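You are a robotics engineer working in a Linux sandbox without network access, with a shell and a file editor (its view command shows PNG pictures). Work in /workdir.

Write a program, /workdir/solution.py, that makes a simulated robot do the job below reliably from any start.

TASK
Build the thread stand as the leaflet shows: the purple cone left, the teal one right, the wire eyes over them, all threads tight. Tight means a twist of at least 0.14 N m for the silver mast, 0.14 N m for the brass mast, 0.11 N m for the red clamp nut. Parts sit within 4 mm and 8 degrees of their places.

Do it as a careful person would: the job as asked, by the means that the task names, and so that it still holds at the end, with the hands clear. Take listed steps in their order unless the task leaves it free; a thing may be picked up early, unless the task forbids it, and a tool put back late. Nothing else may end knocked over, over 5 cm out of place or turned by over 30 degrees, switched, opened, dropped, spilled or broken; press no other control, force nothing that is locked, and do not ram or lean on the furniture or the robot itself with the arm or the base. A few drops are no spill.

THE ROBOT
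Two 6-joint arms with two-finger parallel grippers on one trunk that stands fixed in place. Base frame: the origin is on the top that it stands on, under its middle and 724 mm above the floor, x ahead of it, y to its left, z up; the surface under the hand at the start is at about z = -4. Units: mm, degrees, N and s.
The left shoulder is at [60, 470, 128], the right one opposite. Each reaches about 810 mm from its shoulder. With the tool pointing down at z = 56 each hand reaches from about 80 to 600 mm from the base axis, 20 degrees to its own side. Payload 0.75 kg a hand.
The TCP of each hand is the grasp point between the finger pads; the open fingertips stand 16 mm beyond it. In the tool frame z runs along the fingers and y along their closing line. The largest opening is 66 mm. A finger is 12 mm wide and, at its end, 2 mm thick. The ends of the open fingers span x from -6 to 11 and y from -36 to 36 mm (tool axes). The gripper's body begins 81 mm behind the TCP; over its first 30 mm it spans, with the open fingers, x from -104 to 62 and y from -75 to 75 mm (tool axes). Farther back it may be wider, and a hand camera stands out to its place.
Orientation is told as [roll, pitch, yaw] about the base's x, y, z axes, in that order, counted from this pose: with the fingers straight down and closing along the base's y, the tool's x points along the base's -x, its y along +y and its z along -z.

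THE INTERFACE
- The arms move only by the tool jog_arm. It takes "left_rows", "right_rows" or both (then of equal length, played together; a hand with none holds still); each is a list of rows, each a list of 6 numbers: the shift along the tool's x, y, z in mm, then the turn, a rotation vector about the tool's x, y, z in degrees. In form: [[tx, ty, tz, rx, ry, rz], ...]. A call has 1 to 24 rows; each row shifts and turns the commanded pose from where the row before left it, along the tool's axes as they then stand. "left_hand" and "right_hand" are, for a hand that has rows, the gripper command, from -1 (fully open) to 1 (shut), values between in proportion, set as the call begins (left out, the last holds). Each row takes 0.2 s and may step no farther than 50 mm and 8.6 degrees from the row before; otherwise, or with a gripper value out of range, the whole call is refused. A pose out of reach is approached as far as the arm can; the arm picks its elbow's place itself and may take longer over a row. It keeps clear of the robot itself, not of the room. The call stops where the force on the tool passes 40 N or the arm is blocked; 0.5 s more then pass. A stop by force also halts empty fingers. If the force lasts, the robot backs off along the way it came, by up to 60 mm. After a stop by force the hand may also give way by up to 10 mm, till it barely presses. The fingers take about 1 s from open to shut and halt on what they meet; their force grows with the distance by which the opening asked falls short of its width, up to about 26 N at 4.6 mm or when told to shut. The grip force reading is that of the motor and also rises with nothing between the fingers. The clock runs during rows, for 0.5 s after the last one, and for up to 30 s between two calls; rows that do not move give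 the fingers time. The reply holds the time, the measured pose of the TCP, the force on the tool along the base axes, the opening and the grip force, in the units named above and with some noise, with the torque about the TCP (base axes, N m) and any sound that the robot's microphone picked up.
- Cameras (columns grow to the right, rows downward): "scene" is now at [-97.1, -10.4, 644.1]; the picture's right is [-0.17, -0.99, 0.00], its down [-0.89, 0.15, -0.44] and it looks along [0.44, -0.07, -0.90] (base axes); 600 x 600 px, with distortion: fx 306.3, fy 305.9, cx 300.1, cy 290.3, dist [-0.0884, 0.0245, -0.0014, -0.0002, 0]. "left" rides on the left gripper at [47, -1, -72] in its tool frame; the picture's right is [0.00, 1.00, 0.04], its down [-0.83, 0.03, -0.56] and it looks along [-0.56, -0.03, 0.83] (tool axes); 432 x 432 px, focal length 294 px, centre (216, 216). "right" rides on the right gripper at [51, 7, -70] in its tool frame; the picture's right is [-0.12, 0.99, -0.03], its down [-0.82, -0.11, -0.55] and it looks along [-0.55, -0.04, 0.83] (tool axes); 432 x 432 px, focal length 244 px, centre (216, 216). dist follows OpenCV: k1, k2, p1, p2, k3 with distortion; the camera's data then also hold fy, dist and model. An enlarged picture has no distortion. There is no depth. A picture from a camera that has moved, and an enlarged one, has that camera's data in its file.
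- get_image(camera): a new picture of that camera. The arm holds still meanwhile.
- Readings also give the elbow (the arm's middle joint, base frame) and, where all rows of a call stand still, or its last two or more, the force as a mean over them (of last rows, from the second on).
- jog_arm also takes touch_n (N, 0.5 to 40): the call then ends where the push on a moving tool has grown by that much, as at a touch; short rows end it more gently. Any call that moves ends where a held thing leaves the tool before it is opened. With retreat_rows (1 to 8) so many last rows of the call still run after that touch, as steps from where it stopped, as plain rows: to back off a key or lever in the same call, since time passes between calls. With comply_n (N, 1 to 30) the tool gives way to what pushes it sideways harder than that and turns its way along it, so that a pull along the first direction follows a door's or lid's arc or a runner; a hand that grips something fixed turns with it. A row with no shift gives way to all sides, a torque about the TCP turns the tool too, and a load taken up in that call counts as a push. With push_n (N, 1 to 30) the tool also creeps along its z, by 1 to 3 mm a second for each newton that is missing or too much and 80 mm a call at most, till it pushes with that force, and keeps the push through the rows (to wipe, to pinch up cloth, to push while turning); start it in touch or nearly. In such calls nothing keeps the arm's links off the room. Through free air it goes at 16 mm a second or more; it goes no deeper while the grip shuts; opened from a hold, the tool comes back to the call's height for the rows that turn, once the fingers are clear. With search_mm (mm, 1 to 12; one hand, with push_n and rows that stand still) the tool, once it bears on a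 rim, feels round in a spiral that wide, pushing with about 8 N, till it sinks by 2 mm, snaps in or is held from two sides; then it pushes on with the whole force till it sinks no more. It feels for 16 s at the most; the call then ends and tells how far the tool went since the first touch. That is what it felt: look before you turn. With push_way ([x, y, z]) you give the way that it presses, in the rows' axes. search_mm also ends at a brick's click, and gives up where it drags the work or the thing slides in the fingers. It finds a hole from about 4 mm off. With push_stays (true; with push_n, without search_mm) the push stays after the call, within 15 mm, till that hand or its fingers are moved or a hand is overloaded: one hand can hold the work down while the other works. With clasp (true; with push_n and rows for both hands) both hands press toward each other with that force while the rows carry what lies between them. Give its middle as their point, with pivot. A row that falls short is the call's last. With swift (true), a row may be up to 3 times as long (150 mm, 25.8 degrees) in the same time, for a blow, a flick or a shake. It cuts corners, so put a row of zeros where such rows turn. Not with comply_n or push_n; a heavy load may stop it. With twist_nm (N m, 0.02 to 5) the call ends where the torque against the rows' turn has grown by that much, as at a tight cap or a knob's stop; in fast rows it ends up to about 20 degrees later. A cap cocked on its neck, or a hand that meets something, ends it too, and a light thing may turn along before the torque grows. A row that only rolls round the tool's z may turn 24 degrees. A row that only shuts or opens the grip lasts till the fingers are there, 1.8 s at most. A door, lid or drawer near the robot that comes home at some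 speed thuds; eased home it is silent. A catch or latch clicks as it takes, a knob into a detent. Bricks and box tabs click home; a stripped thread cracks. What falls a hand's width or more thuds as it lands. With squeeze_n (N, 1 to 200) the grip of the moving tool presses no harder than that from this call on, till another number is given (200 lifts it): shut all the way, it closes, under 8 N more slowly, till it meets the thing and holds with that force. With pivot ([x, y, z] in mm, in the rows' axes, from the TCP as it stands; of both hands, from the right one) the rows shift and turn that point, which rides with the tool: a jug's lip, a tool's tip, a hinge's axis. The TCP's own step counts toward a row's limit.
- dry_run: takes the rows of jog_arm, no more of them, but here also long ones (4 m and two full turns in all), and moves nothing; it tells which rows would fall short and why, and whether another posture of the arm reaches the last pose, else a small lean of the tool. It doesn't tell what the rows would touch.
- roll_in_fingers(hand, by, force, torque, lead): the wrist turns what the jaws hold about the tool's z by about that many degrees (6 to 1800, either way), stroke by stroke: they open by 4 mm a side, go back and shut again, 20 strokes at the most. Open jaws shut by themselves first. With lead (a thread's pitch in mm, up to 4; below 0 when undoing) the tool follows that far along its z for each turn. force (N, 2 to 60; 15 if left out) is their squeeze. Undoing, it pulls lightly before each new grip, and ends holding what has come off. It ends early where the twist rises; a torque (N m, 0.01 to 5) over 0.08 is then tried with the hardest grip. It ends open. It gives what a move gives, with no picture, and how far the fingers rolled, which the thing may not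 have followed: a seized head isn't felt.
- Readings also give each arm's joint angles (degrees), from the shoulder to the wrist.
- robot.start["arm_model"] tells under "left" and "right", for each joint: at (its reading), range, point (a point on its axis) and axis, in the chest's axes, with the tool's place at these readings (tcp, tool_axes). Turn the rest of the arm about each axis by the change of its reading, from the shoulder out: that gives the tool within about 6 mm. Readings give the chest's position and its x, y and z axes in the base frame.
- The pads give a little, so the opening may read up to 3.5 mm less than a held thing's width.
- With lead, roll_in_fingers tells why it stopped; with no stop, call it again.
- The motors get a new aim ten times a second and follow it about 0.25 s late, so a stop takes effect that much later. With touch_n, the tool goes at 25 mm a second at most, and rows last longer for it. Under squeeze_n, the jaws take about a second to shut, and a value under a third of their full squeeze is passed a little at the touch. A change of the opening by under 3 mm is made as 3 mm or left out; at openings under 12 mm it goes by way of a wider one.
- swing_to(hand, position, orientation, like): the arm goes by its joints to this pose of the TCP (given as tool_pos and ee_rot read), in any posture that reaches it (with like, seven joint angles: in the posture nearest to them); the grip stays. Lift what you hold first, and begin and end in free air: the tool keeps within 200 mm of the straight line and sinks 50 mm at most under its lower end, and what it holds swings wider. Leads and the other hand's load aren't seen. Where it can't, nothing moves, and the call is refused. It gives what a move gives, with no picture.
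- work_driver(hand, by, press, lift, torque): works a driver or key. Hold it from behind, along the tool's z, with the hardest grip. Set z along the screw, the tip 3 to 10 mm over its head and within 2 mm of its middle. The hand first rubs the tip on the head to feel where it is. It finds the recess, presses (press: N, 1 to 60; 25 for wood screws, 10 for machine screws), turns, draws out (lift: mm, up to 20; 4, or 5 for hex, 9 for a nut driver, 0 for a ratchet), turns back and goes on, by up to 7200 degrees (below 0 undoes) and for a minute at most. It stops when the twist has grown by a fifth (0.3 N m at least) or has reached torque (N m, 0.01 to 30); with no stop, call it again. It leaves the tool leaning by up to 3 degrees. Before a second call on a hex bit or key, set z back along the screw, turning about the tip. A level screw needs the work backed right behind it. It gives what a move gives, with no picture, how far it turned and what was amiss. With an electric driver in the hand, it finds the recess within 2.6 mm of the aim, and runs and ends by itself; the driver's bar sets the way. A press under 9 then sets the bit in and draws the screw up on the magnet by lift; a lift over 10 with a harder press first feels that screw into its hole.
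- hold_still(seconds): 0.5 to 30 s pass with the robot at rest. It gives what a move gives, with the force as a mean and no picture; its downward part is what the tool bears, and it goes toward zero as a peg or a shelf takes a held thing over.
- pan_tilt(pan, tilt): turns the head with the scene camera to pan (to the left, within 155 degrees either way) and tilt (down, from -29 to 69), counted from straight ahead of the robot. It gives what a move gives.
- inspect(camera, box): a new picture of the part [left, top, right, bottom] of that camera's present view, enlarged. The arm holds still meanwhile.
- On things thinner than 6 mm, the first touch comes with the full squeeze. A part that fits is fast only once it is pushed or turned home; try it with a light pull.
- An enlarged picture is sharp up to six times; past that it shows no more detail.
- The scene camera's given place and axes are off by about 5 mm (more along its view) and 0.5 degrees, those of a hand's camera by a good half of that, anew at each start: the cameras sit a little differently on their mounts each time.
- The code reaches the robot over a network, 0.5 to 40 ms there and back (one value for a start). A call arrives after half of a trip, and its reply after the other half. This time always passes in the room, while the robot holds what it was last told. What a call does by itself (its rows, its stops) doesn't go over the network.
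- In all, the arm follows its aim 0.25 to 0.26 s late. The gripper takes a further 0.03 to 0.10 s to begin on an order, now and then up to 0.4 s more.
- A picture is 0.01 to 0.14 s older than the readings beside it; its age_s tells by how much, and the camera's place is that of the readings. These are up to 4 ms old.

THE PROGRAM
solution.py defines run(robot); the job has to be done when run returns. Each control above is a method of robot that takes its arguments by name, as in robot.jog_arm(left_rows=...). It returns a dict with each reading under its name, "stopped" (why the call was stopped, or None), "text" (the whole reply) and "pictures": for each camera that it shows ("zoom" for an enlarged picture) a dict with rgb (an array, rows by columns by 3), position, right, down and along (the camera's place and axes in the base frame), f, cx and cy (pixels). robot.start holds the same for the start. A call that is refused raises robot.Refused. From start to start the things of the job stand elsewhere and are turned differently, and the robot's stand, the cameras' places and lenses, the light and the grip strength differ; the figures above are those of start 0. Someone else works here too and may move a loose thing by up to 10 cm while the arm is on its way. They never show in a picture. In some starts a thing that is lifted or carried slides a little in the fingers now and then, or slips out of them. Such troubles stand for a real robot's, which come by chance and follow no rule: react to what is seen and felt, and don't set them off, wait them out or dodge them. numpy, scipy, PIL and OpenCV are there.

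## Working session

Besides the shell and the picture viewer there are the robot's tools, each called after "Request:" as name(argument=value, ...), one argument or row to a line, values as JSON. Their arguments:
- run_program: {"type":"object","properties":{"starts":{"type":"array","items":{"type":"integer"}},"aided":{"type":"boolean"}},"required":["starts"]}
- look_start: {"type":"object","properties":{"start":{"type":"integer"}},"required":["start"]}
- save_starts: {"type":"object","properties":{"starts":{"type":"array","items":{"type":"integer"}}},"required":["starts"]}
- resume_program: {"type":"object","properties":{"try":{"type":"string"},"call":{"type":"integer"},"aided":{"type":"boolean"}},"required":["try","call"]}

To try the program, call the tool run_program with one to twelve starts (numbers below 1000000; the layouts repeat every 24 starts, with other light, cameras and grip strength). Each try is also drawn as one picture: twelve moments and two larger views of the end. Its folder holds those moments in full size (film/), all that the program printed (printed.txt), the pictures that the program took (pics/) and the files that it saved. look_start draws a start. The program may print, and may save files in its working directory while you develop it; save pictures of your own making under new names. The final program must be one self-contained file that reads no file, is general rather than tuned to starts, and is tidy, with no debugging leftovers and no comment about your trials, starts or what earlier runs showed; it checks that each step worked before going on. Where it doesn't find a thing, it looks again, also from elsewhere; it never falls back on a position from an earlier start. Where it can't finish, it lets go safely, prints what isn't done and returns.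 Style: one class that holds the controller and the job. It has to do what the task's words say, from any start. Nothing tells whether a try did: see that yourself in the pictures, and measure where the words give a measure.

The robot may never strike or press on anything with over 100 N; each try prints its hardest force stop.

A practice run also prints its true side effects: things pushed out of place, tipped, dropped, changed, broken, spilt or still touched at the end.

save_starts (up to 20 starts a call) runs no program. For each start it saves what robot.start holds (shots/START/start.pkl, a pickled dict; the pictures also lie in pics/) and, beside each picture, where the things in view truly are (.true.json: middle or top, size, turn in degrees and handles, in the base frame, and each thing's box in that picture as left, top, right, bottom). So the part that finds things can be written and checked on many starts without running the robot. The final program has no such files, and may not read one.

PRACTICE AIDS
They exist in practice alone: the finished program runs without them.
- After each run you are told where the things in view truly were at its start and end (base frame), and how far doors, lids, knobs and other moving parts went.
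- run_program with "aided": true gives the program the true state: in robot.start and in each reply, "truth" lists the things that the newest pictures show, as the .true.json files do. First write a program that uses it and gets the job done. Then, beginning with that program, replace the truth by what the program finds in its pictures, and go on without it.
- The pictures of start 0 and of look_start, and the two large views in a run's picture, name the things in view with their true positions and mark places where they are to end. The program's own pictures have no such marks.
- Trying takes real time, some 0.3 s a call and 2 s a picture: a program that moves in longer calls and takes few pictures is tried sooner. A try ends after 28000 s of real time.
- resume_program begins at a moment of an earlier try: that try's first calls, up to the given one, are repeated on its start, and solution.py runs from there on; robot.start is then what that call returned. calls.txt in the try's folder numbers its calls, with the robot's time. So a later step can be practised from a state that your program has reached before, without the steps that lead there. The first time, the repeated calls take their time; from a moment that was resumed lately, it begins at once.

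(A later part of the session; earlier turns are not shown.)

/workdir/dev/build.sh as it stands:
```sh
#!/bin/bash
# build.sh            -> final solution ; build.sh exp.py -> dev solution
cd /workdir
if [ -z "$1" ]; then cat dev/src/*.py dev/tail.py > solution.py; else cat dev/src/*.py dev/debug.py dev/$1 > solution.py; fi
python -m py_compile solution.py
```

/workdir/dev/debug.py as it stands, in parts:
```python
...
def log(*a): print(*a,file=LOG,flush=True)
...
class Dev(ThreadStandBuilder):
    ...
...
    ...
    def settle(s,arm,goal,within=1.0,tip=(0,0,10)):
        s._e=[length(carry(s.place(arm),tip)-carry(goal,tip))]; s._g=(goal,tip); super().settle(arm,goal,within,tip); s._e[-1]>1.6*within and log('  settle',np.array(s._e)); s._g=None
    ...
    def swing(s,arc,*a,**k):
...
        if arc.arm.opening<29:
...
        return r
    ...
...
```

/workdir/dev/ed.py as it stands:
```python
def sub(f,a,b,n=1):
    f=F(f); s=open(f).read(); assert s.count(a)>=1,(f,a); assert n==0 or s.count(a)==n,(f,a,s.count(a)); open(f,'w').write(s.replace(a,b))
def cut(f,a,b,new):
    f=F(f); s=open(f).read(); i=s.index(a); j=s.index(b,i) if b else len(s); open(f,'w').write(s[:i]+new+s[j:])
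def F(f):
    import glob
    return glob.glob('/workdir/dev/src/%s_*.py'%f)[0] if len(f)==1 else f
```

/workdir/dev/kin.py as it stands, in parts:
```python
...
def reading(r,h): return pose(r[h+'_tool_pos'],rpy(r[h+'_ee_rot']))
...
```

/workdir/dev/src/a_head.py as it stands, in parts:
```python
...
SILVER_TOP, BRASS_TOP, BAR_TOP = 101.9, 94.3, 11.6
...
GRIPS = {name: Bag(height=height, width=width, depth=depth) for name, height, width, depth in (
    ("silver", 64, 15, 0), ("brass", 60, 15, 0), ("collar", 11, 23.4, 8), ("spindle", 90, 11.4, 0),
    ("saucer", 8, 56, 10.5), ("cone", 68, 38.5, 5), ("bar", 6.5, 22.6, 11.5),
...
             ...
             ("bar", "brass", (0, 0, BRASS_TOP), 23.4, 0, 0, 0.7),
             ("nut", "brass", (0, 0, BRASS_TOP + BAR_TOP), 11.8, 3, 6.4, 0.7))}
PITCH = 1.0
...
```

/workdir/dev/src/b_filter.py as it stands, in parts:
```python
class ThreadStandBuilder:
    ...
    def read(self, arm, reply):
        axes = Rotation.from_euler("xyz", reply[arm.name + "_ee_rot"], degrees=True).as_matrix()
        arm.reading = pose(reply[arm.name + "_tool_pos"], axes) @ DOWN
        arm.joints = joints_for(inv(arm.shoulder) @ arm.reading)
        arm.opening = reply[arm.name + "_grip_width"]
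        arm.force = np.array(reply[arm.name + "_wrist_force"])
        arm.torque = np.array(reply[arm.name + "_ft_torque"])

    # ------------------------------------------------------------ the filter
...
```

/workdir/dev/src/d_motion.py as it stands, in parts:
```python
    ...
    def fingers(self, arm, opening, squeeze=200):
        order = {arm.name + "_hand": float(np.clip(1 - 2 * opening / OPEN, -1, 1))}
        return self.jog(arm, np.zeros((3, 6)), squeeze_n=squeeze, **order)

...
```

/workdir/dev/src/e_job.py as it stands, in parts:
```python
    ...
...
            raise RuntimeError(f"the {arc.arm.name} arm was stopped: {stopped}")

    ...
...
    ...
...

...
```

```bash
cut('d','    def park(',None,'''    def parked(self, arm):
        return abs(arm.rest - arm.joints).max() < 5 * DEG

    def park(self, arm):
        """Takes an empty hand to where it waits and its camera watches the board."""
        if not self.parked(arm):
            self.travel(arm, self.bones(arm, arm.rest)[-1])
        if arm.opening < OPEN - 4:
            self.fingers(arm, OPEN)

    def standing(self):
        """All things whose places are known and that no hand holds."""
        return [thing for thing in self.things if thing.known and not self.held(thing)]

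    def held(self, thing):
        return any(thing.holder is arm for arm in self.arms)

    def vantages(self, arm):
        """Takes an arm through several postures over the board, and pauses in each."""
        x, y, _ = carry(inv(self.root(arm)), (0, 0, 0))
        for heading, reach, height, tilt, bank, twist in (
                (-10, 300, 230, 10, 20, 0), (10, 360, 200, 0, -15, 80), (0, 470, 190, 0, 0, 150),
                (-8, 440, 185, 5, 0, -85), (8, 430, 270, 25, 0, 0)):
            goal = self.root(arm) @ spin("z", np.arctan2(y, x) + arm.side * heading * DEG) \\
                @ shift(reach, 0, height - 120) @ spin("y", -tilt * DEG) @ spin("x", bank * DEG) \\
                @ spin("z", -arm.side * twist * DEG) @ DOWN
            joints = self.joints_at(arm, goal)
            if slack(joints) > 0 and self.clearance(arm, OPEN)(joints) > 30:
                self.travel(arm, goal)
                yield
        self.park(arm)
''')
open('dev/src/e_job.py','w').write('''
    # ------------------------------------------------------------ choosing grips

    def standoff(self, part):
        """The tool's shift from a grip to where the fingers are clear of the part."""
        spot = GRIPS[part.kind]
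        return shift(z=-(2 * part.middle[2] - spot.height - spot.depth / 2 + 30))

    def costs(self, arm, part, tools, rise, gaps):
        """How awkward it is to enter grips along the fingers and to leave upward, or the reverse."""
        back = self.standoff(part)
        joints = self.joints_at(arm, np.array([tools, tools @ scaled(back, 0.4), tools @ back,
                                               shift(z=rise / 2) @ tools, shift(z=rise) @ tools]))
        room, slant, costs = slack(joints).min(0), 180 - lean(tools), np.full(len(tools), np.inf)
        if (able := (room > 0) & (slant < 65)).any():
            joints = joints[:, able]
            near = gaps(joints).min(0)
            costs[able] = np.where(near > -1, 30 * np.exp(-near / 3), np.inf) + slant[able] / 20 \\
                + 20 / (room[able] + 1) + (joints ** 2).max(0) @ (0, 0, 0, 1, 0, 1 / 3)
        return costs

    def plan(self, part, start, goal, rise=0):
        """The arm and the grip that suit best to take a part from one pose to another, if any."""
        spot, plans = GRIPS[part.kind], []
        headings = (90, 270) if part.kind == "bar" else np.arange(0, 360, 15)
        for arm in self.arms:
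            gaps = self.clearance(arm, gape(spot), ignore=part, alone=True)
            for tilt, shallower in product(range(-168, 181, 12), (0, max(12 - spot.depth, 1.5))):
                options = grips(spot, tilt, headings) @ shift(z=-shallower)
                costs = self.costs(arm, part, start @ options, 35, gaps) + 6 * (shallower > 0)
                if np.isfinite(costs.min()):
                    put = self.costs(arm, part, goal @ options, rise + 20, gaps)
                    costs += put if part.kind == "bar" else put.min()
                    plans.append(Bag(score=-costs.min(), arm=arm, grip=options[costs.argmin()]))
        return next((plan for plan in ranked(plans) if np.isfinite(plan.score)), None)

    def delivery(self, part, goal, rise=0):
        """The tool's best pose, if there is any, from which to lower the held part to a goal."""
        arm, headings = part.holder, np.arange(0, 1 if part.kind == "bar" else 360, 5) * DEG
        tools = goal @ spin("z", headings) @ inv(part.own.value)
        gaps = self.clearance(arm, gape(GRIPS[part.kind]), ignore=part)
        costs = self.costs(arm, part, tools, rise + 15, gaps)
        return shift(z=rise + 15) @ tools[costs.argmin()] if np.isfinite(costs.min()) else None

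    def tool_for(self, part, goal):
        """The tool's pose that puts the held part at a goal; a round one keeps its heading."""
        turn = heading(inv(goal) @ self.place(part)) * (part.kind != "bar")
        return goal @ spin("z", turn) @ inv(part.own.value)

    def resting_places(self, part):
        """Poses in which a part may be laid on free spots of the board, the upright ones first."""
        points, spots = self.obstacles(part), grid(range(-90, 91, 15), range(-270, 271, 15))
        others = cKDTree(points[points[:, 2] > 2, :2])
        room = np.minimum(others.query(spots)[0], (BOARD - abs(spots)).min(1) + 10)
        spots = [spots[(room * (abs(spots[:, 1] - y) < 90)).argmax()] for y in (0, 180, -180)]
        tilts = {"bar": [0], "saucer": [0, 72]}.get(part.kind, [0, 92])
        for tilt, spot, yaw in product(tilts, spots, range(0, 360, 45)):
            turn = spin("z", yaw * DEG) @ spin("y", tilt * DEG)
            cloud = turned(turn, part.cloud - part.middle)
            if others.query(cloud[:, :2] + spot)[0].min() > 10:
                yield pose([*spot, -cloud[:, 2].min()]) @ turn @ pose(-part.middle)

    # ------------------------------------------------------------ handling parts

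    def cameras(self):
        return [self.head] + [arm.camera for arm in self.arms]

    def reach_in(self, arm, part, grip, spot):
        """Brings the open fingers round a part, after a close look at it."""
        back, expected = self.standoff(part), self.place(part)
        self.park(self.other(arm))
        self.travel(arm, expected @ grip @ back)
        self.fingers(arm, gape(spot))
        self.doubt(part.own, spread(0.7, 0.7) * (not part.holder))
        views = self.look(self.standing(), self.middle(part), part.radius + 25,
                          [self.head, arm.camera], wide=[arm.camera])
        if part.match < SURE and not part.holder:
            self.track(views, part, spread(1, 2), pose(part.middle))
            if part.match < LIKELY:
                self.find(part, views[:1], SURE)
                raise RuntimeError(f"the {part.name} is not where it was")
        goal = self.place(part) @ grip
        self.settle(arm, goal @ back, 2)
        self.glide(arm, goal @ shift(z=-4))
        self.settle(arm, goal)

    def grasp(self, part, plan):
        """Shuts the fingers on a part."""
        arm, spot = plan.arm, GRIPS[part.kind]
        self.reach_in(arm, part, plan.grip, spot)
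        self.fingers(arm, 0)
        if abs(arm.opening * self.scale.value[0] - spot.width + 1.5) > 5:
            raise RuntimeError(f"the fingers have missed the {part.name}")
        tool, point = self.place(arm), (0, 0, spot.height)
        off = carry(inv(tool) @ self.place(part), point) - carry(inv(plan.grip), point)
        self.suppose(part, tool @ pose(off * (1, 0, 1)) @ inv(plan.grip), SLIP, arm, about=tool)

    def watch(self, part, centre, radius, slip=1):
        """Sees with all cameras how a held part sits in the fingers."""
        self.doubt(part.own, slip * SLIP, inv(part.own.value))
        views = self.look([part] + self.standing(), centre, radius, self.cameras())
        self.track(views, part, SLIP, inv(part.own.value))
        if part.match < 0.3:
            raise RuntimeError(f"the {part.name} is not seen in the fingers")

    def lift(self, part):
        self.glide(part.holder, shift(z=35) @ self.place(part.holder), 6)
        self.watch(part, self.middle(part), part.radius + 25, slip=0)

    def bring(self, part, goal, rise=0):
        """Carries the held part to some height over a goal."""
        tool = self.delivery(part, goal, rise)
        if tool is None:
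            raise RuntimeError(f"the {part.name} can't reach its place in this grip")
        self.travel(part.holder, tool)

    def align(self, part, goal, within):
        """Steers the held part to a pose by sight."""
        for _ in range(4):
            self.settle(part.holder, self.tool_for(part, goal), 0.8 * within, part.own.value[:3, 3])
            self.watch(part, goal[:3, 3], max(part.radius, 60), slip=0.1)
            if length((self.place(part) - goal)[:2, 3]) < within:
                break

    def insert(self, part):
        """Gets the held part started on its stud or spindle, or in its hole."""
        arm, fit = part.holder, SEATS[part.kind]
        self.watch(part, self.middle(part), part.radius + 45)
        for attempt in range(6):
            aside = spin("z", 2.4 * attempt) @ shift(0.3 * attempt) @ spin("z", -2.4 * attempt)
            mouth = self.seat(part) @ aside @ shift(z=fit.entry)
            self.align(part, mouth @ shift(z=3), fit.aim)
            self.glide(arm, self.tool_for(part, mouth @ shift(z=-7)), 2)
            self.watch(part, mouth[:3, 3], max(part.radius, 60))
            if self.sits(part, fit.entry - 3):
                return
            self.glide(arm, shift(z=fit.entry + 6 - self.height(part)) @ self.place(arm), 3)
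            self.check_stand(self.support(part))
        raise RuntimeError(f"the {part.name} does not go on")

    def lower(self, part):
        """Slides the held part down to its seat and leaves it there."""
        arm, start, end = part.holder, self.height(part), SEATS[part.kind].release
        for height in np.linspace(start, end, 2 + int(abs(start - end) / 15))[1:]:
            self.glide(arm, self.tool_for(part, self.seat(part) @ shift(z=height)), 4)
            if self.height(part) > height + 8:
                break
        self.let_go(arm, part, GRIPS[part.kind], self.foot)

    def lay_down(self, part, places):
        """Sets the held part down in the first of some poses that the hand can reach."""
        place = next((place for place in places if self.delivery(part, place) is not None), None)
        if place is None:
            raise RuntimeError(f"there is no place to lay the {part.name} down")
        self.bring(part, place)
        self.settle(part.holder, self.tool_for(part, shift(z=8) @ place))
        self.glide(part.holder, self.tool_for(part, place), 2)
        self.let_go(part.holder, part, GRIPS[part.kind], None)

    def let_go(self, arm, part, spot, holder):
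        """Opens the fingers, draws them back and looks at the part."""
        self.suppose(part, self.place(part), spread(1, 1.5) * (1, 1, 2.5, 1, 1, 1), holder)
        self.fingers(arm, gape(spot))
        self.glide(arm, self.place(arm) @ self.standoff(part))
        self.check_stand(part)

    def check_stand(self, thing):
        """Measures the stand, which may have been pushed a little, and one thing on or near it."""
        self.doubt(self.base, 0.1 * PUSH)
        self.doubt(self.foot.own, PUSH)
        centre = carry(self.place(self.foot), (0, 0, 40))
        views = self.look(self.standing(), centre, 130, self.cameras())
        if self.foot.match < SURE:
            self.track(views, self.foot, PUSH)
        views = self.look(self.standing(), self.middle(thing), thing.radius + 20, self.cameras())
        if thing.match < SURE and thing is not self.foot:
            self.track(views, thing, spread(1, 1.5), pose(thing.middle))
            if thing.match < 0.35:
                thing.known, thing.holder = False, None
                raise RuntimeError(f"the {thing.name} is not seen where it should be")

    # ------------------------------------------------------------ screwing

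    def arc(self, part, spot, tilts):
        """Brings a hand round a part, and gives the grips of its longest clockwise stroke."""
        arcs = []
        for arm, tilt in product(self.arms, tilts):
            options = grips(spot, tilt, np.arange(360, 0, -NOTCH))
            tools = self.place(part) @ options
            joints = self.joints_at(arm, np.array([tools, tools @ self.standoff(part)]))
            gaps = self.clearance(arm, gape(spot), ignore=part, alone=True)
            run = longest_run((slack(joints[0]) > 4) & (gaps(joints[0]) > 1)
                              & (abs(joints[0] - np.roll(joints[0], 1, 0)).max(1) < 30 * DEG))
            doors = np.flatnonzero((slack(joints[1]) > -2)[run] & (gaps(joints[1]) > 1)[run])
            if len(run) > 8 and len(doors):
                arcs.append(Bag(score=len(run) - tilt / 4, arm=arm, spot=spot, grips=options[run],
                                door=doors[len(doors) // 2], stride=1 if tilt else 3))
        if not arcs:
            raise RuntimeError(f"no hand can turn the {part.name}")
        arc = ranked(arcs)[0]
        self.reach_in(arc.arm, part, arc.grips[arc.door], spot)
        arc.tools = self.place(part) @ arc.grips
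        return arc

    def swing(self, arc, end, rise=0):
        """Moves the hand along the arc, raised by so much on the way; returns a stop's reason."""
        start = length(self.joints_at(arc.arm, arc.tools) - arc.arm.joints).argmin()
        count = max(int(np.ceil(abs(end - start) / arc.stride)), 1)
        tools = arc.tools[np.linspace(start, end, count + 1).round().astype(int)]
        tools = np.concatenate([shift(z=rise) @ tools, tools[-1:]]) if rise else tools[1:]
        return self.follow(arc.arm, self.joints_at(arc.arm, tools), swift=True)

    def swing_back(self, arc, end):
        """Opens the fingers and takes them along the arc, clear of what lies below."""
        self.fingers(arc.arm, gape(arc.spot))
        if stopped := self.swing(arc, end, 7 * (arc.stride == 1)):
            raise RuntimeError(f"the {arc.arm.name} arm was stopped: {stopped}")

    def run_down(self, part, turns):
        """Screws a part down by so many turns, with a grip that slips once it is seated."""
        arc = self.arc(part, GRIPS[part.kind], (0, 10, 20, 30, 40))
        notches = int(turns * 360 / NOTCH)
        while notches > 0:
            stroke = min(notches, len(arc.tools) - 1)
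            self.swing_back(arc, 0)
            self.settle(arc.arm, arc.tools[0], 1.5)
            self.fingers(arc.arm, 0, 8 if part.kind == "nut" else 200)
            self.swing(arc, stroke)
            arc.tools = shift(z=-0.7 * PITCH * stroke * NOTCH / 360) @ arc.tools
            notches -= stroke
        self.swing_back(arc, arc.door)
        self.let_go(arc.arm, part, arc.spot, self.foot)

    def tighten(self, part):
        """Turns a part by its flutes till they force the fingers apart; tells whether they did."""
        nut, tight = part.kind == "nut", False
        arc = self.arc(part, GRIPS["flutes" if nut else "collar"],
                       (0, 10, 20, 30, 40) if nut else (28, 38))
        first = max(min(arc.door - 8, len(arc.tools) - 17), 0)
        for _ in range(3):
            self.swing_back(arc, first)
            self.settle(arc.arm, arc.tools[first])
            self.fingers(arc.arm, 0, NUT_SQUEEZE if nut else 200)
            narrowest = arc.arm.opening
            for notch in range(first + 1, min(first + 17, len(arc.tools))):
                if self.swing(arc, notch):
                    break
                narrowest = min(narrowest, arc.arm.opening)
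                tight |= arc.arm.opening > narrowest + 0.8
            if tight:
                break
        self.swing_back(arc, arc.door)
        self.let_go(arc.arm, part, arc.spot, self.foot)
        return tight

    def square_bar(self):
        """Turns the guide bar back over the cones if it has been brushed aside."""
        bar = next(part for part in self.parts if part.kind == "bar")
        for _ in range(3):
            self.doubt(bar.own, spread(0.3, 3) * (1, 1, 0, 0.1, 0.1, 1))
            self.check_stand(bar)
            if abs(heading(self.misfit(bar))) < 1.5 * DEG:
                return
            end, plan = next(((end, plan) for end in (shift(y=68), shift(y=-68)) if (
                plan := self.plan(bar, self.place(bar) @ end, self.seat(bar) @ end))), (SAME, None))
            if not plan:
                raise RuntimeError(f"no hand can turn the {bar.name}")
            self.reach_in(plan.arm, bar, end @ plan.grip, GRIPS["bar"])
            self.fingers(plan.arm, 0, 8)
            self.settle(plan.arm, self.seat(bar) @ end @ plan.grip)
            self.suppose(bar, self.seat(bar), PUSH, self.foot)
            self.let_go(plan.arm, bar, GRIPS["bar"], self.foot)

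    # ------------------------------------------------------------ the job

    def support(self, part):
        return next(thing for thing in self.things
                    if thing.kind == SEATS[part.kind].on and thing.side in (0, part.side))

    def seat(self, part):
        """Where a part belongs, going by the thing that carries it."""
        support = self.support(part)
        axes = self.place(support if support.kind == "spindle" else self.foot)[:3, :3]
        return pose(carry(self.place(support), SEATS[part.kind].at * (1, part.side, 1)), axes)

    def misfit(self, part):
        return inv(self.seat(part)) @ self.place(part)

    def height(self, part):
        return self.misfit(part)[2, 3]

    def sits(self, part, height):
        """Tells whether a part is in line with its seat and less than so high over it."""
        off = self.misfit(part)
        return part.known and length(off[:2, 3]) < 3.5 and off[2, 3] < height and lean(off) < 7

    def done(self, part):
        return part.holder is self.foot and self.sits(part, 2.5) \\
            and (part.tight or not SEATS[part.kind].thread)

    def mount(self, part):
        """Fetches a part and sets it on its seat, or lays it where a hand can do so."""
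        fit = SEATS[part.kind]
        goal, rise = self.seat(part) @ shift(z=fit.release), fit.entry - fit.release
        start = self.place(part)
        if not self.held(part):
            if not (plan := self.plan(part, start, goal, rise)):
                for place in self.resting_places(part):
                    plan = self.plan(part, start, place)
                    if plan and (lean(place) < lean(start) - 60 or self.plan(part, place, goal, rise)):
                        self.grasp(part, plan)
                        self.lift(part)
                        self.lay_down(part, [place])
                        return
                raise RuntimeError(f"no hand can take the {part.name} to its seat")
            self.grasp(part, plan)
        if not self.sits(part, fit.entry - 3):
            self.lift(part)
            self.bring(part, goal, rise)
            self.insert(part)
        self.lower(part)

    def screw(self, part):
        """Runs a part down its thread and tightens it; the nut only over a square bar."""
        turns = self.height(part) / PITCH + (-0.3 if part.kind == "nut" else 0.3)
        if turns > 0.7:
            self.run_down(part, turns)
        if part.kind == "nut":
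            self.square_bar()
        part.tight = self.tighten(part)

    def advance(self, part):
        """Checks the table, then does what a part still needs."""
        self.review()
        if not part.known:
            self.seek(part)
        twins = [other for other in self.parts if other.kind == part.kind and not other.side]
        if len(twins) == 2:
            twins.sort(key=lambda twin: self.middle(twin)[1] * twin.known)
            twins[0].side, twins[1].side = -1, 1
        thread = SEATS[part.kind].thread
        if self.held(part) or not self.sits(part, thread + 2.5):
            self.mount(part)
        if thread and self.sits(part, thread + 2.5):
            self.screw(part)

    def review(self):
        """Parks the empty hands, checks that all is where it was, and finds what is not."""
        for arm in self.arms:
            if not self.load(arm):
                self.park(arm)
        self.doubt(self.base, 0.1 * PUSH)
        self.doubt(self.foot.own, 0.3 * PUSH)
        self.fit([self.view(self.head, (0, y, 30), 220) for y in (280, 0, -280)], self.standing())
        if min(self.board.match, self.foot.match) < 0.3 and not self.find_board():
            raise RuntimeError("the board with the foot is not seen")
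        missing = [part for part in self.parts if not part.holder
                   and (not part.known or part.shown > 30 and part.match < SURE)]
        views = self.overview(self.head) if missing else []
        for part in sorted(missing, key=lambda part: (part.kind == "silver", -part.radius)):
            self.find(part, views)

    def seek(self, part):
        """Looks for a part with the hands' cameras, and with the arms in other postures."""
        for least in (SURE, LIKELY):
            if any(self.find(part, self.overview(arm.camera), least) for arm in self.arms):
                return
            for arm in self.arms:
                for _ in self.vantages(arm):
                    if self.find(part, self.overview(arm.camera) + self.overview(self.head), least):
                        return
        raise RuntimeError(f"the {part.name} was not found")

    def back_off(self):
        """Opens the empty hands and draws them back from whatever they are near."""
        for arm in self.arms:
            if not self.load(arm) and not self.parked(arm):
                self.fingers(arm, min(arm.opening + 18, OPEN))
                tool = self.place(arm)
                ways = np.array([tool @ shift(z=-70), shift(z=70) @ tool, tool])
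                gaps = self.clearance(arm, arm.opening)(self.joints_at(arm, ways))
                self.glide(arm, ways[np.minimum(gaps, 5).argmax()])

    def recover(self, part, afresh):
        """Sorts things out after a mishap; a lost part may have fallen onto its seat."""
        self.back_off()
        if self.held(part) and afresh:
            self.lay_down(part, self.resting_places(part))
        elif not part.known:
            before = self.belief()
            self.suppose(part, self.seat(part) @ shift(z=SEATS[part.kind].thread),
                         spread(0.7, 1) * (1, 1, 4, 1, 1, 4), self.foot)
            self.look([part], self.middle(part), part.radius + 20, self.cameras())
            if part.match < 0.55:
                self.believe(before)
                part.known, part.holder = False, None

    def attempt(self, step, *arguments):
        """Runs a step and tells whether it went without a mishap."""
        try:
            step(*arguments)
        except (RuntimeError, self.robot.Refused) as mishap:
            print(f"Mishap: {mishap}.")
            return False
        return True

    def install(self, part):
        """Works on a part till it is done, and tells whether it is."""
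        for count in range(9):
            if not self.attempt(self.advance, part):
                self.attempt(self.recover, part, count % 2)
            if self.done(part):
                return True
        return False

    def survey(self):
        """Clears the view, finds the board and the parts, and learns the arms' errors."""
        for arm in self.arms:
            if not self.parked(arm):
                halfway = pose((230, arm.side * 380, 270), arm.reading[:3, :3])
                for joints in (joints_for(inv(arm.shoulder) @ halfway), arm.rest):
                    self.follow(arm, self.sweep(arm.joints, joints))
        pans = [-25, 25, 0]
        while not self.find_board():
            if not pans:
                raise RuntimeError("the board with the foot was not found")
            self.command("pan_tilt", pan=pans.pop(), tilt=60)
            self.view(self.head)
        self.review()
        for arm in self.arms:
            self.look(self.standing(), None, 0, [], [arm.camera])
        for arm in self.arms:
            for _ in self.vantages(arm):
                self.look(self.standing(), self.middle(self.foot), 120, [arm.camera], [arm.camera])

    def finish(self):
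        """Lays down what is still held, clears the hands and takes a last look at the stand."""
        for part in filter(self.held, self.parts):
            self.lay_down(part, self.resting_places(part))
        for arm in self.arms:
            self.park(arm)
        for part in self.parts:
            if part.holder is self.foot and part.kind in ("cone", "bar"):
                self.doubt(part.own, spread(1, 1))
                self.check_stand(part)
                if part.kind == "bar" and abs(heading(self.misfit(part))) > 8 * DEG:
                    print("Not done: the wire eyes are not over the cones.")

    def build(self):
        """Fits the parts in the leaflet's order, and says what isn't done."""
        if self.attempt(self.survey) or self.attempt(self.survey):
            for part in self.parts:
                if not self.install(part):
                    break
            if not self.attempt(self.finish):
                self.attempt(self.back_off)
                self.attempt(self.finish)
        for part in self.parts:
            if not self.done(part):
                print(f"Not done: the {part.name} is not fast in its place.")
''')
sub('a','''def lean(place):
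    """Angle between a pose's z axis and the vertical, in degrees."""
    return np.arccos(np.clip(place[2, 2], -1, 1)) / DEG
''','''def lean(place):
    """Angle between a pose's z axis and the vertical, in degrees."""
    return np.arccos(np.clip(place[..., 2, 2], -1, 1)) / DEG


def heading(place):
    """A pose's turn about the vertical."""
    return np.arctan2(place[1, 0] - place[0, 1], place[0, 0] + place[1, 1])
''')
sub('c','''            yaw = np.arctan2(place[1, 0], place[0, 0])
            place = pose(self.middle(thing)) @ spin("z", yaw) @ pose(-thing.middle)''','''            place = pose(self.middle(thing)) @ spin("z", heading(place)) @ pose(-thing.middle)''')
sub('a','PITCH = 1.0\n','PITCH = 1.0\nNOTCH = 7.5  # degrees between the grips of a stroke\nNUT_SQUEEZE = 18\n')
sub('a','''("bar", 6.5, 22.6, 11.5), ("nut", 7.5, 25.4, 11))}''','''("bar", 6.5, 22.6, 11.5),
    ("nut", 7.5, 25.4, 11), ("flutes", 9, 25.4, 11))}''')
EOF
cat > dev/debug.py <<'EOF'

# ---- dev layer
import os,traceback
exec(open('/workdir/dev/tools.py').read())
LOG=open('log.txt','w')
def log(*a): print(*a,file=LOG,flush=True)
class Spy:
    def __init__(s,r,n=0): s.r=r; s.n=n; s.start=r.start; s.Refused=r.Refused; s.truth=r.start.get('truth'); s.last=r.start
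    def __getattr__(s,name):
        def f(**k):
            o=getattr(s.r,name)(**k); s.n+=1
            if o.get('truth'): s.truth=o['truth']
            if 'left_tool_pos' in o:
                s.last=o
                ex=[l for l in o['text'].split('\n') if not l.startswith(('time','left_','right_','chest','head','left joints','right joints','truth'))]
                if ex or o['stopped']: log('!  #%d %s: %s'%(s.n,name,' / '.join(ex)[:200] or o['stopped']))
            return o
        return f
def sp(T): return step_of(T)/spread(1,1)
class Dev(ThreadStandBuilder):
    pics=True
    def ck(s,name):
        pickle.dump({k:v for k,v in s.__dict__.items() if k!='robot'},open('ck_%d.pkl'%(s.robot.n),'wb')); log('==',name,'#%d'%s.robot.n,'t=%.0f cpu=%.0f'%(s.robot.last['time'],time.process_time()))
    def advance(s,p): s.ck(p.name); super().advance(p)
    def screw(s,p): s.ck('screw'); super().screw(p)
    def attempt(s,step,*a):
        def f(*a):
            try: step(*a)
            except Exception as e: log('!! #%d'%s.robot.n,e,[x.name for x in traceback.extract_tb(e.__traceback__) if x.lineno<LINES][1:]); raise
        return super().attempt(f,*a)
    def draw(s,vs,name='look'):
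        if s.pics: Image.fromarray(np.hstack([overlay(s,v,500,'%d %s'%(s.robot.n,v.camera.name)) for v in vs])).save('%s_%04d.jpg'%(name,s.robot.n),quality=88)
    def look(s,things,*a,**k):
        before=[s.place(t) for t in things]; arms=[s.place(x) for x in s.arms]
        vs=super().look(things,*a,**k)
        log('  #%d look'%s.robot.n,' '.join('%s %d%%/%d%s'%(t.kind[:3],100*t.match,t.shown,'' if (d:=length(carry(s.place(t),t.middle)-carry(b,t.middle)))<1 else ' d%.0f'%d) for t,b in zip(things,before) if t.shown>60),'| arms',*['%.1f'%length(s.place(x)[:3,3]-b[:3,3]) for x,b in zip(s.arms,arms)])
        s.draw(vs); return vs
    def track(s,vs,t,*a):
        m,b=t.match,s.place(t); super().track(vs,t,*a)
        if t.match!=m: log('!  #%d track'%s.robot.n,t.name,'%d->%d%%'%(100*m,100*t.match),sp(inv(b)@s.place(t))); s.draw(vs)
        elif m<SURE: log('!  #%d weak'%s.robot.n,t.name,'%d%%'%(100*m))
    def settle(s,arm,goal,within=1.0,tip=(0,0,10)):
        s._e=[length(carry(s.place(arm),tip)-carry(goal,tip))]; s._g=(goal,tip); super().settle(arm,goal,within,tip); s._e[-1]>1.6*within and log('  settle',np.array(s._e)); s._g=None
    def follow(s,arm,*a,**k):
        r=super().follow(arm,*a,**k)
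        if getattr(s,'_g',None): s._e.append(length(carry(s.place(arm),s._g[1])-carry(*s._g)))
        return r
    def rel(s,p,label=''): T=s.misfit(p); log(label,p.name,'at',T[:3,3],'tilt',T[:2,2]/DEG,*(['yaw %.1f'%(heading(T)/DEG)] if p.kind=='bar' else []),*(['in hand',p.own.value[:3,3],p.own.value[:2,2]/DEG,'F',p.holder.force] if s.held(p) else ['foot',sp(s.place(s.foot))[[0,1,5]],'%d%%'%(100*p.match)]))
    def watch(s,p,*a,**k): super().watch(p,*a,**k); s.rel(p,'   ')
    def plan(s,p,*a,**k):
        P=super().plan(p,*a,**k)
        if P: log('+ plan',p.name,P.arm.name,'tilt %.0f'%(180-lean(P.grip)),'cost %.1f'%-P.score)
        return P
    def arc(s,p,*a,**k): P=super().arc(p,*a,**k); log('+ arc',p.name,P.arm.name,'tilt %.0f'%(180-lean(P.grips[0])),'deg',7.5*(len(P.grips)-1)); return P
    def swing(s,arc,*a,**k):
        r=super().swing(arc,*a,**k)
        if arc.arm.opening<29:
            T=-arc.arm.torque@arc.arm.reading[:3,2]; s._w=getattr(s,'_w',[])+[(arc.arm.opening,100*T,length(arc.arm.force))]; print(' w%.1f T%d F%.0f'%s._w[-1],end=',',file=LOG)
        return r
    def tighten(s,p):
        s.ck('tighten'); s._w=[]; r=super().tighten(p); w=np.array(s._w); log('+ tighten',p.name,r,'n',len(w),'w',w[:,0].min(),w[:,0].max(),'T',np.percentile(w[:,1],[10,50,90,100]).round(),'F',w[:,2].max().round()); return r
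    def let_go(s,*a): log(); super().let_go(*a)
    def check_stand(s,p):
        super().check_stand(p)
        if p is not s.foot: s.rel(p,'+ #%d STAND'%s.robot.n)
        else: log('+ #%d FOOT'%s.robot.n,sp(s.place(s.foot))[[0,1,5]])
    def examine(s,v,t,g): super().examine(v,t,g); s._x=max(getattr(s,'_x',(0,)),(t.match*(t.shown>30)*all(v is not u for u in s._v),id(v),v),key=lambda e:e[0])
    def find(s,t,views,*a):
        was=s.middle(t) if t.known else None; s._x=(0,0,None); s._v=views
        ok=super().find(t,views,*a); new=was is None or not ok or length(s.middle(t)-was)>3
        log('!' if s.robot.n>60 and new or not ok or s._x[0]<SURE else ' ',' #%d find'%s.robot.n,t.name,views[0].camera.name,ok,'%d%%'%(100*s._x[0]),s.middle(t).round(),'lean %.0f'%lean(s.place(t)),'' if was is None else 'was %s'%was.round())
        if ok and new: s.draw([s._x[2]],'find')
        s._x=s._v=None; return ok
    def state(s,a,label=''): log('  #%d'%s.robot.n,label,s.place(a)[:3,3],'F',a.force,'T',np.round(a.torque*100).astype(int),'w %.1f'%a.opening,'q6 %.0f'%(a.joints[5]/DEG))
    def snap(s,c,r,name):
        Image.fromarray(np.hstack([cv2.resize(s.view(x,c,r).rgb,(432,432),interpolation=cv2.INTER_AREA) for x in (s.head,s.arms[0].camera,s.arms[1].camera)])).save(name+'.png')
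    def build(s):
        super().build(); log('== END',[p.name for p in s.parts if not s.done(p)],'t=%.0f'%s.robot.last['time'])
LINES=log.__code__.co_firstlineno
def resume(robot,path):
    path=glob.glob('/workdir/runs/'+path+'*.pkl')[0]
    B=Dev.__new__(Dev); B.__dict__=pickle.load(open(path,'rb')); B.robot=Spy(robot,int(path[:-4].split('_')[-1]))
    for t in B.things:
        t.solids=SHAPES[t.kind]
        if not hasattr(t,'side'): t.side=int(np.sign(t.own.value[1,3])) if t.kind in('spindle','saucer','cone') and t.holder else {'purple cone':1,'teal cone':-1}.get(t.name,0); t.tight=t.kind!='nut' and bool(t.holder)
    return B
def go_on(B):
    B.survey=lambda:None; inst=B.install; B.install=lambda p: B.done(p) or inst(p); ck=B.ck
    def ck2(n):
        d={k:B.__dict__.pop(k) for k in ('survey','install','ck')}; ck(n); B.__dict__.update(d)
    B.ck=ck2; B.build()
def tr(B,*keys):
    B.robot.get_image(camera='scene'); log('   TRUE',[(t['name'][:9],t['centre'],t['yaw'],t['tilt']) for t in B.robot.truth or [] if any(key in t['name'] for key in keys)])
def Y(B,l):
    B.robot.get_image(camera='scene'); T={k:t for k in ('guide','red clamp','foot','brass') for t in B.robot.truth or [] if k in t['name']}
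    log(l,'bar',T['guide']['yaw'],'nut',T.get('red clamp',{}).get('yaw'),T.get('red clamp',{}).get('centre'),'brass',T.get('brass',{}).get('yaw'),'foot',T['foot']['yaw'],T['foot']['tilt'])
EOF
cat > dev/x5.py <<'EOF'
def run(robot):
    global NUT_SQUEEZE
    B=resume(robot,'018_start0/ck_nut'); part=B.parts[9]
    B.run_down(part,B.height(part)-.3); Y(B,'down')
    B.square_bar(); Y(B,'square')
    for NUT_SQUEEZE in (8,8,13,18,200):
        B.tighten(part); Y(B,'tight %d'%NUT_SQUEEZE)
    B.finish()
EOF
echo 'def run(robot): Dev(Spy(robot)).build()' > dev/full.py
dev/build.sh x5.py; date
```

```text
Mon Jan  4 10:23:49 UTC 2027
```

Request:
resume_program(
  try="018_start0",
  call=861,
  aided=true,
)

```text
start 0: the program ran to its end; ended at 1602 s after 503 calls; force stops 0; side effects: none; picture: runs/020_start0/film.png
truly, at the start (base frame, mm): thread guide bar middle [148.0, -37.0, 13.0], turned 90.0 degrees; wooden spindle middle [150.0, 135.0, 67.0], turned 101.0 degrees; cone saucer middle [173.0, 233.0, 14.0], turned 70.0 degrees; purple serger cone middle [346.0, 271.0, 58.0], turned -178.0 degrees; wooden spindle middle [148.0, -208.0, 67.0], turned -121.0 degrees; cone saucer middle [189.0, -335.0, 14.0], turned 56.0 degrees; teal serger cone middle [276.0, -439.0, 15.0], turned 159.0 degrees; silver mast middle [304.0, -214.0, 65.0], turned 180.0 degrees; brass mast middle [333.0, 130.0, 66.0], turned -40.0 degrees; red clamp nut middle [151.0, -153.0, 16.0], turned 109.0 degrees; thread stand foot middle [280.0, -38.0, 24.0], turned -90.0 degrees; thread stand parts board middle [235.0, -37.0, 11.0], turned -90.0 degrees; leaflet middle [479.0, -399.0, 128.0], turned -90.0 degrees; iron heat dial middle [735.0, -36.0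, 233.0], turned to 0.0 degrees (shut 0.0, open 270.0); iron middle [735.0, -21.0, 230.0], turned -90.0 degrees
truly, at the end (base frame, mm): thread guide bar middle [310.0, -33.0, 226.0], turned -77.0 degrees; cone saucer middle [261.0, 13.0, 48.0], turned 42.0 degrees; purple serger cone middle [261.0, 14.0, 96.0], turned 146.0 degrees; cone saucer middle [291.0, -97.0, 48.0], turned 18.0 degrees; teal serger cone middle [291.0, -97.0, 96.0], turned 110.0 degrees; silver mast middle [336.0, -27.0, 81.0], turned 110.0 degrees; brass mast middle [336.0, -27.0, 184.0], turned -147.0 degrees; red clamp nut middle [336.0, -27.0, 241.0], turned -23.0 degrees; leaflet middle [479.0, -399.0, 128.0], turned -90.0 degrees; orange t-shirt middle [255.0, -697.0, 19.0], its own corners (two of the hem, then the upper outer ends) [[270.0, -711.0, -3.0], [235.0, -652.0, -3.0], [213.0, -613.0, 1.0], [318.0, -777.0, -4.0]], the middle of its top edge [260.0, -575.0, -1.0], 26% lying open; thread stand foot middle [302.0, -36.0, 24.0], turned -75.0 degrees; thread stand parts board middle [235.0, -37.0, 11.0], turned -90.0 degrees
truly, parts that move: iron heat dial turns from 0 (shut) to 270 (open) degrees: 0 at the start, 0 to 0 on the way, 0 at the end
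```

```bash
cd /workdir; cat runs/020_start0/printed.txt; grep -v " look " runs/020_start0/log.txt | sed 's/ w2/ /g; s/ T/t/g; s/ F/f/g; s/,//g' | cut -c1-700
```

```text
+ arc clamp nut right tilt 10 deg 165.0
 3.5t6f8 5.0t6f8 5.0t4f9 3.5t7f11 5.1t10f9 4.6t10f8 3.7t10f11 5.3t9f7 3.4t6f10 5.0t10f11 3.4t6f6 5.0t9f7 3.7t7f7 5.0t11f3
+ #1018 STAND clamp nut at [-0.1 -0.   0.8] tilt [-0.2 -0.4] foot [45.7 -0.2  0.1] 79%
down bar -91.0 nut 109.0 [316.0 -38.0 241.0] brass -162.0 foot -90.0 0
+ #1025 STAND guide bar at [ 0.5 -0.3  0.3] tilt [-0.6  0. ] yaw -0.7 foot [45.8 -0.1  0.3] 85%
square bar -91.0 nut 109.0 [316.0 -38.0 241.0] brass -162.0 foot -90.0 0
== tighten #1026 t=1267 cpu=5
+ arc clamp nut right tilt 10 deg 172.5
  settle [1.8 1.1 1.8 2.  1.8 1.3 2.1 2.4 1.2 1.6 1.6]
 5.0t7f10 5.0t8f11 5.0t9f9 5.0t8f9 5.0t7f10 5.0t0f8 5.0t8f5 5.0t7f6 5.0t8f7 5.0t8f7 5.1t3f7 5.0t8f7 5.0t9f8 5.0t5f8 5.0t12f9 5.1t13f5 3.8t-6f4 3.5t12f6 3.5t16f7 4.2t19f8 4.6t20f6 5.0t11f6 4.3t13f10 3.7t5f3 3.4t15f10 3.7t18f8 4.0t16f8 3.2t4f10 2.2t8f12 1.8t13f13 w19.4t3f10 w17.3t6f4
+ #1101 STAND clamp nut at [-0.2 -0.1  0.5] tilt [-0.4 -0.2] foot [50.9 -0.3  3.7] 76%
+ tighten clamp nuttrue n 32 w 17.3 25.1t [ 4.  9. 17. 21.]f 13.0
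tight 8 bar -88.0 nut -20.0 [321.0 -36.0 241.0] brass -158.0 foot -87.0 0
== tighten #1102 t=1349 cpu=7
  settle [4.9 3.9 2.4 2.1 2.3 3.2 2.6 2.5 2.  1.6 2. ]
+ arc clamp nut right tilt 10 deg 157.5
 5.3t13f11 5.0t10f10 4.2t4f11 3.5t7f10 4.2t17f9 4.6t18f7 4.5t9f7 3.7t4f8 3.7t4f14 3.5t8f11 4.2t20f10 4.6t18f12 4.5t11f13 3.8t-2f14 3.7t5f11 3.5t8f10
+ #1163 STAND clamp nut at [-0.1 -0.1  0.5] tilt [-0.3 -0.2] foot [51.5 -0.2  4.2] 78%
+ tighten clamp nuttrue n 16 w 23.5 25.3t [ 4.  9. 18. 21.]f 14.0
tight 8 bar -88.0 nut -21.0 [322.0 -35.0 241.0] brass -158.0 foot -86.0 0
== tighten #1164 t=1410 cpu=9
+ arc clamp nut right tilt 10 deg 157.5
 5.0t17f11 4.8t3f4 3.7t7f6 3.4t18f2 3.8t25f9 4.3t17f5 4.3t13f3 3.2t13f3 2.7t17f11 w15.4t3f12!  #1203 jog_arm: stopped in row 2 (right hand): the held thing left the tool; the commanded pose is now the measured one
 w0.0t-5f6
+ #1213 STAND clamp nut at [-0.2  0.   0.6] tilt [-0.4 -0.3] foot [65.9  1.1 14.5] 77%
+ tighten clamp nuttrue n 11 w 0.0 25.0t [ 3. 13. 18. 26.]f 12.0
tight 13 bar -78.0 nut -11.0 [335.0 -27.0 241.0] brass -147.0 foot -76.0 0
== tighten #1214 t=1459 cpu=12
+ arc clamp nut right tilt 20 deg 142.5
 3.7t-1f9 3.2t24f7 3.5t30f10 4.2t25f7 4.5t23f4 3.7t13f1 2.7t7f2 2.7t16f11 0.6t-6f8 w18.7t3f10 w16.6t12f7!  #1248 jog_arm: stopped in row 1 (right hand): the held thing left the tool; the commanded pose is now the measured one
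 w0.0t-5f2
+ #1258 STAND clamp nut at [-0.1  0.   0.5] tilt [-0.4 -0.2] foot [66.3  1.4 14.7] 77%
+ tighten clamp nuttrue n 12 w 0.0 24.5t [-6. 13. 26. 31.]f 11.0
tight 18 bar -77.0 nut -14.0 [336.0 -27.0 241.0] brass -147.0 foot -76.0 0
== tighten #1259 t=1505 cpu=14
  settle [5.8 6.  3.8 2.2 2.5 2.9 2.6 2.3 1.8 2.1 2.2]
+ arc clamp nut right tilt 20 deg 142.5
 3.8t-2f9 3.0t9f9 3.0t37f8 3.4t35f7 3.8t30f3 3.4t9f4 2.2t11f4 1.8t20f11!  #1294 jog_arm: stopped in row 2 (right hand): the held thing left the tool; the commanded pose is now the measured one
 w0.0t-1f4 4.5t17f11 3.5t5f9 3.0t21f9 3.4t37f9 3.8t30f4 3.5t6f5 2.4t10f3 1.8t22f9!  #1313 jog_arm: stopped in row 2 (right hand): the held thing left the tool; the commanded pose is now the measured one
 w0.0t1f3 4.5t17f10 3.7t0f8 3.0t15f8 3.4t49f8 3.8t40f7 4.2t31f4 3.5t9f4 2.6t19f1 2.4t28f12!  #1333 jog_arm: stopped in row 2 (right hand): the held thing left the tool; the commanded pose is now the measured one
 w0.0t-2f4
+ #1343 STAND clamp nut at [-0.2  0.   0.5] tilt [-0.1 -0.4] foot [66.8  1.5 15. ] 78%
+ tighten clamp nuttrue n 28 w 0.0 24.5t [-0. 17. 37. 50.]f 12.0
tight 200 bar -77.0 nut -23.0 [336.0 -27.0 241.0] brass -147.0 foot -75.0 0
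+ #1352 STAND purple cone at [-1.1  0.6  0. ] tilt [-0.  0.] foot [66.8  1.7 15. ] 88%
+ #1358 STAND teal cone at [0.2 0.1 0.1] tilt [-0.1 -0. ] foot [67.   1.4 15.1] 87%
+ #1364 STAND guide bar at [0.5 0.  0.3] tilt [-0.6 -0.1] yaw -1.8 foot [66.9  1.5 15.2] 84%
```

```bash
cd /workdir && grep -E "^ w|arc" runs/018_start0/log.txt | head -8 | sed 's/ w2/ /g; s/ T/t/g; s/ F/f/g; s/,//g; s/#.*//' | cut -c1-500
```

```text
 arc silver mast right tilt 0 deg 322.5
 w14.1t7f5 w14.1t7f9 w14.1t5f6 w14.1t9f5 w14.1t13f4  
 arc silver mast right tilt 28 deg 292.5
 2.6t33f5 2.7t26f5 3.0t20f6 2.7t11f6 2.1t2f7 1.4t27f4 2.2t28f6 2.7t19f4 3.0t15f6 2.7t5f5 2.1t-1f5 1.4t27f5 2.1t42f5 2.7t30f6 3.0t24f7 2.7t16f6  
 arc brass mast right tilt 10 deg 322.5
 w14.2t7f12 w14.2t9f10 w14.2t6f9 w14.2t17f9 w14.2t19f9  
 arc brass mast right tilt 28 deg 247.5
 2.6t5f5 1.8t5f5 1.6t28f6 1.6t42f7 2.4t34f6 3.0t27f4 3.2t18f4 2.7t7f5 2.1t-6f7 1.6t40f6 2.6t33f5 3.0t34f6 3.2t20f6 2.9t12f5 2.1t1f6 1.6t41f6  
```

```bash
cd /workdir && python - <<'EOF'
exec(open('dev/ed.py').read())
sub('a','NUT_SQUEEZE = 18\n','''
# How a thread is tightened: where the fingers hold it, at which tilts and how hard. It is tight
# once its flutes force the fingers so far apart, or the wrist reads that twist. The nut gets
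# less than the masts, so that it does not turn them, and the bar with them.
MAST_FINISH = Bag(spot=GRIPS["collar"], tilts=(28, 38), squeeze=200, apart=1.1, twist=0.42)
NUT_FINISH = Bag(spot=GRIPS["flutes"], tilts=(0, 10, 20, 30, 40), squeeze=16, apart=0.5, twist=0.33)
''')
sub('a','''(0, 0, BRASS_TOP + BAR_TOP), 11.8, 3, 6.4, 0.7)''','''(0, 0, BRASS_TOP + BAR_TOP + 0.5), 11.3, 2.5, 5.9, 0.7)''')
cut('e','    def tighten(','    def square_bar(','''    def wrench(self, arc, finish):
        """Makes one slow stroke, which ends when the thread is tight; tells whether it is."""
        arm, first = arc.arm, max(min(arc.door - 8, len(arc.tools) - 19), 0)
        self.swing_back(arc, first)
        self.settle(arm, arc.tools[first])
        self.fingers(arm, 0, finish.squeeze)
        narrowest = arm.opening
        for notch in range(first + 1, min(first + 19, len(arc.tools))):
            if self.swing(arc, notch) or arm.opening * self.scale.value[0] < arc.spot.width - 4:
                break
            narrowest = min(narrowest, arm.opening)
            if arm.opening > narrowest + finish.apart or arm.twist > finish.twist:
                return True
        return False

    def tighten(self, part):
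        """Turns a part by its flutes till it is tight."""
        finish = NUT_FINISH if part.kind == "nut" else MAST_FINISH
        arc = self.arc(part, finish.spot, finish.tilts)
        part.tight = any(self.wrench(arc, finish) for _ in range(5))
        self.swing_back(arc, arc.door)
        self.let_go(arc.arm, part, arc.spot, self.foot)

''')
sub('e','''        turns = self.height(part) / PITCH + (-0.3 if part.kind == "nut" else 0.3)
''','''        turns = self.height(part) / PITCH - 0.3
''')
sub('e','part.tight = self.tighten(part)','self.tighten(part)')
sub('b','''        arm.force = np.array(reply[arm.name + "_wrist_force"])
        arm.torque = np.array(reply[arm.name + "_ft_torque"])
''','''        arm.twist = -arm.reading[:3, 2] @ reply[arm.name + "_ft_torque"]
''')
D='dev/debug.py'
sub(D,"T=-arc.arm.torque@arc.arm.reading[:3,2];","T=arc.arm.twist;")
sub(D,"r=super().tighten(p); w=np.array(s._w); log('+ tighten',p.name,r,'n',len(w),'w',w[:,0].min(),w[:,0].max(),'T',np.percentile(w[:,1],[10,50,90,100]).round(),'F',w[:,2].max().round()); return r",
 "super().tighten(p); w=np.array(s._w); log('+ tighten',p.name,p.tight,'n',len(w),'w',w[-5:,0],'T',w[-5:,1].round().astype(int),'median %d'%np.median(w[:,1]))")
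sub(D,"    def advance(s,p)","    def read(s,a,r): super().read(a,r); a.force=np.array(r[a.name+'_wrist_force']); a.torque=np.array(r[a.name+'_ft_torque'])\n    def advance(s,p)")
EOF
dev/build.sh full.py
```

```text
(no output)
```

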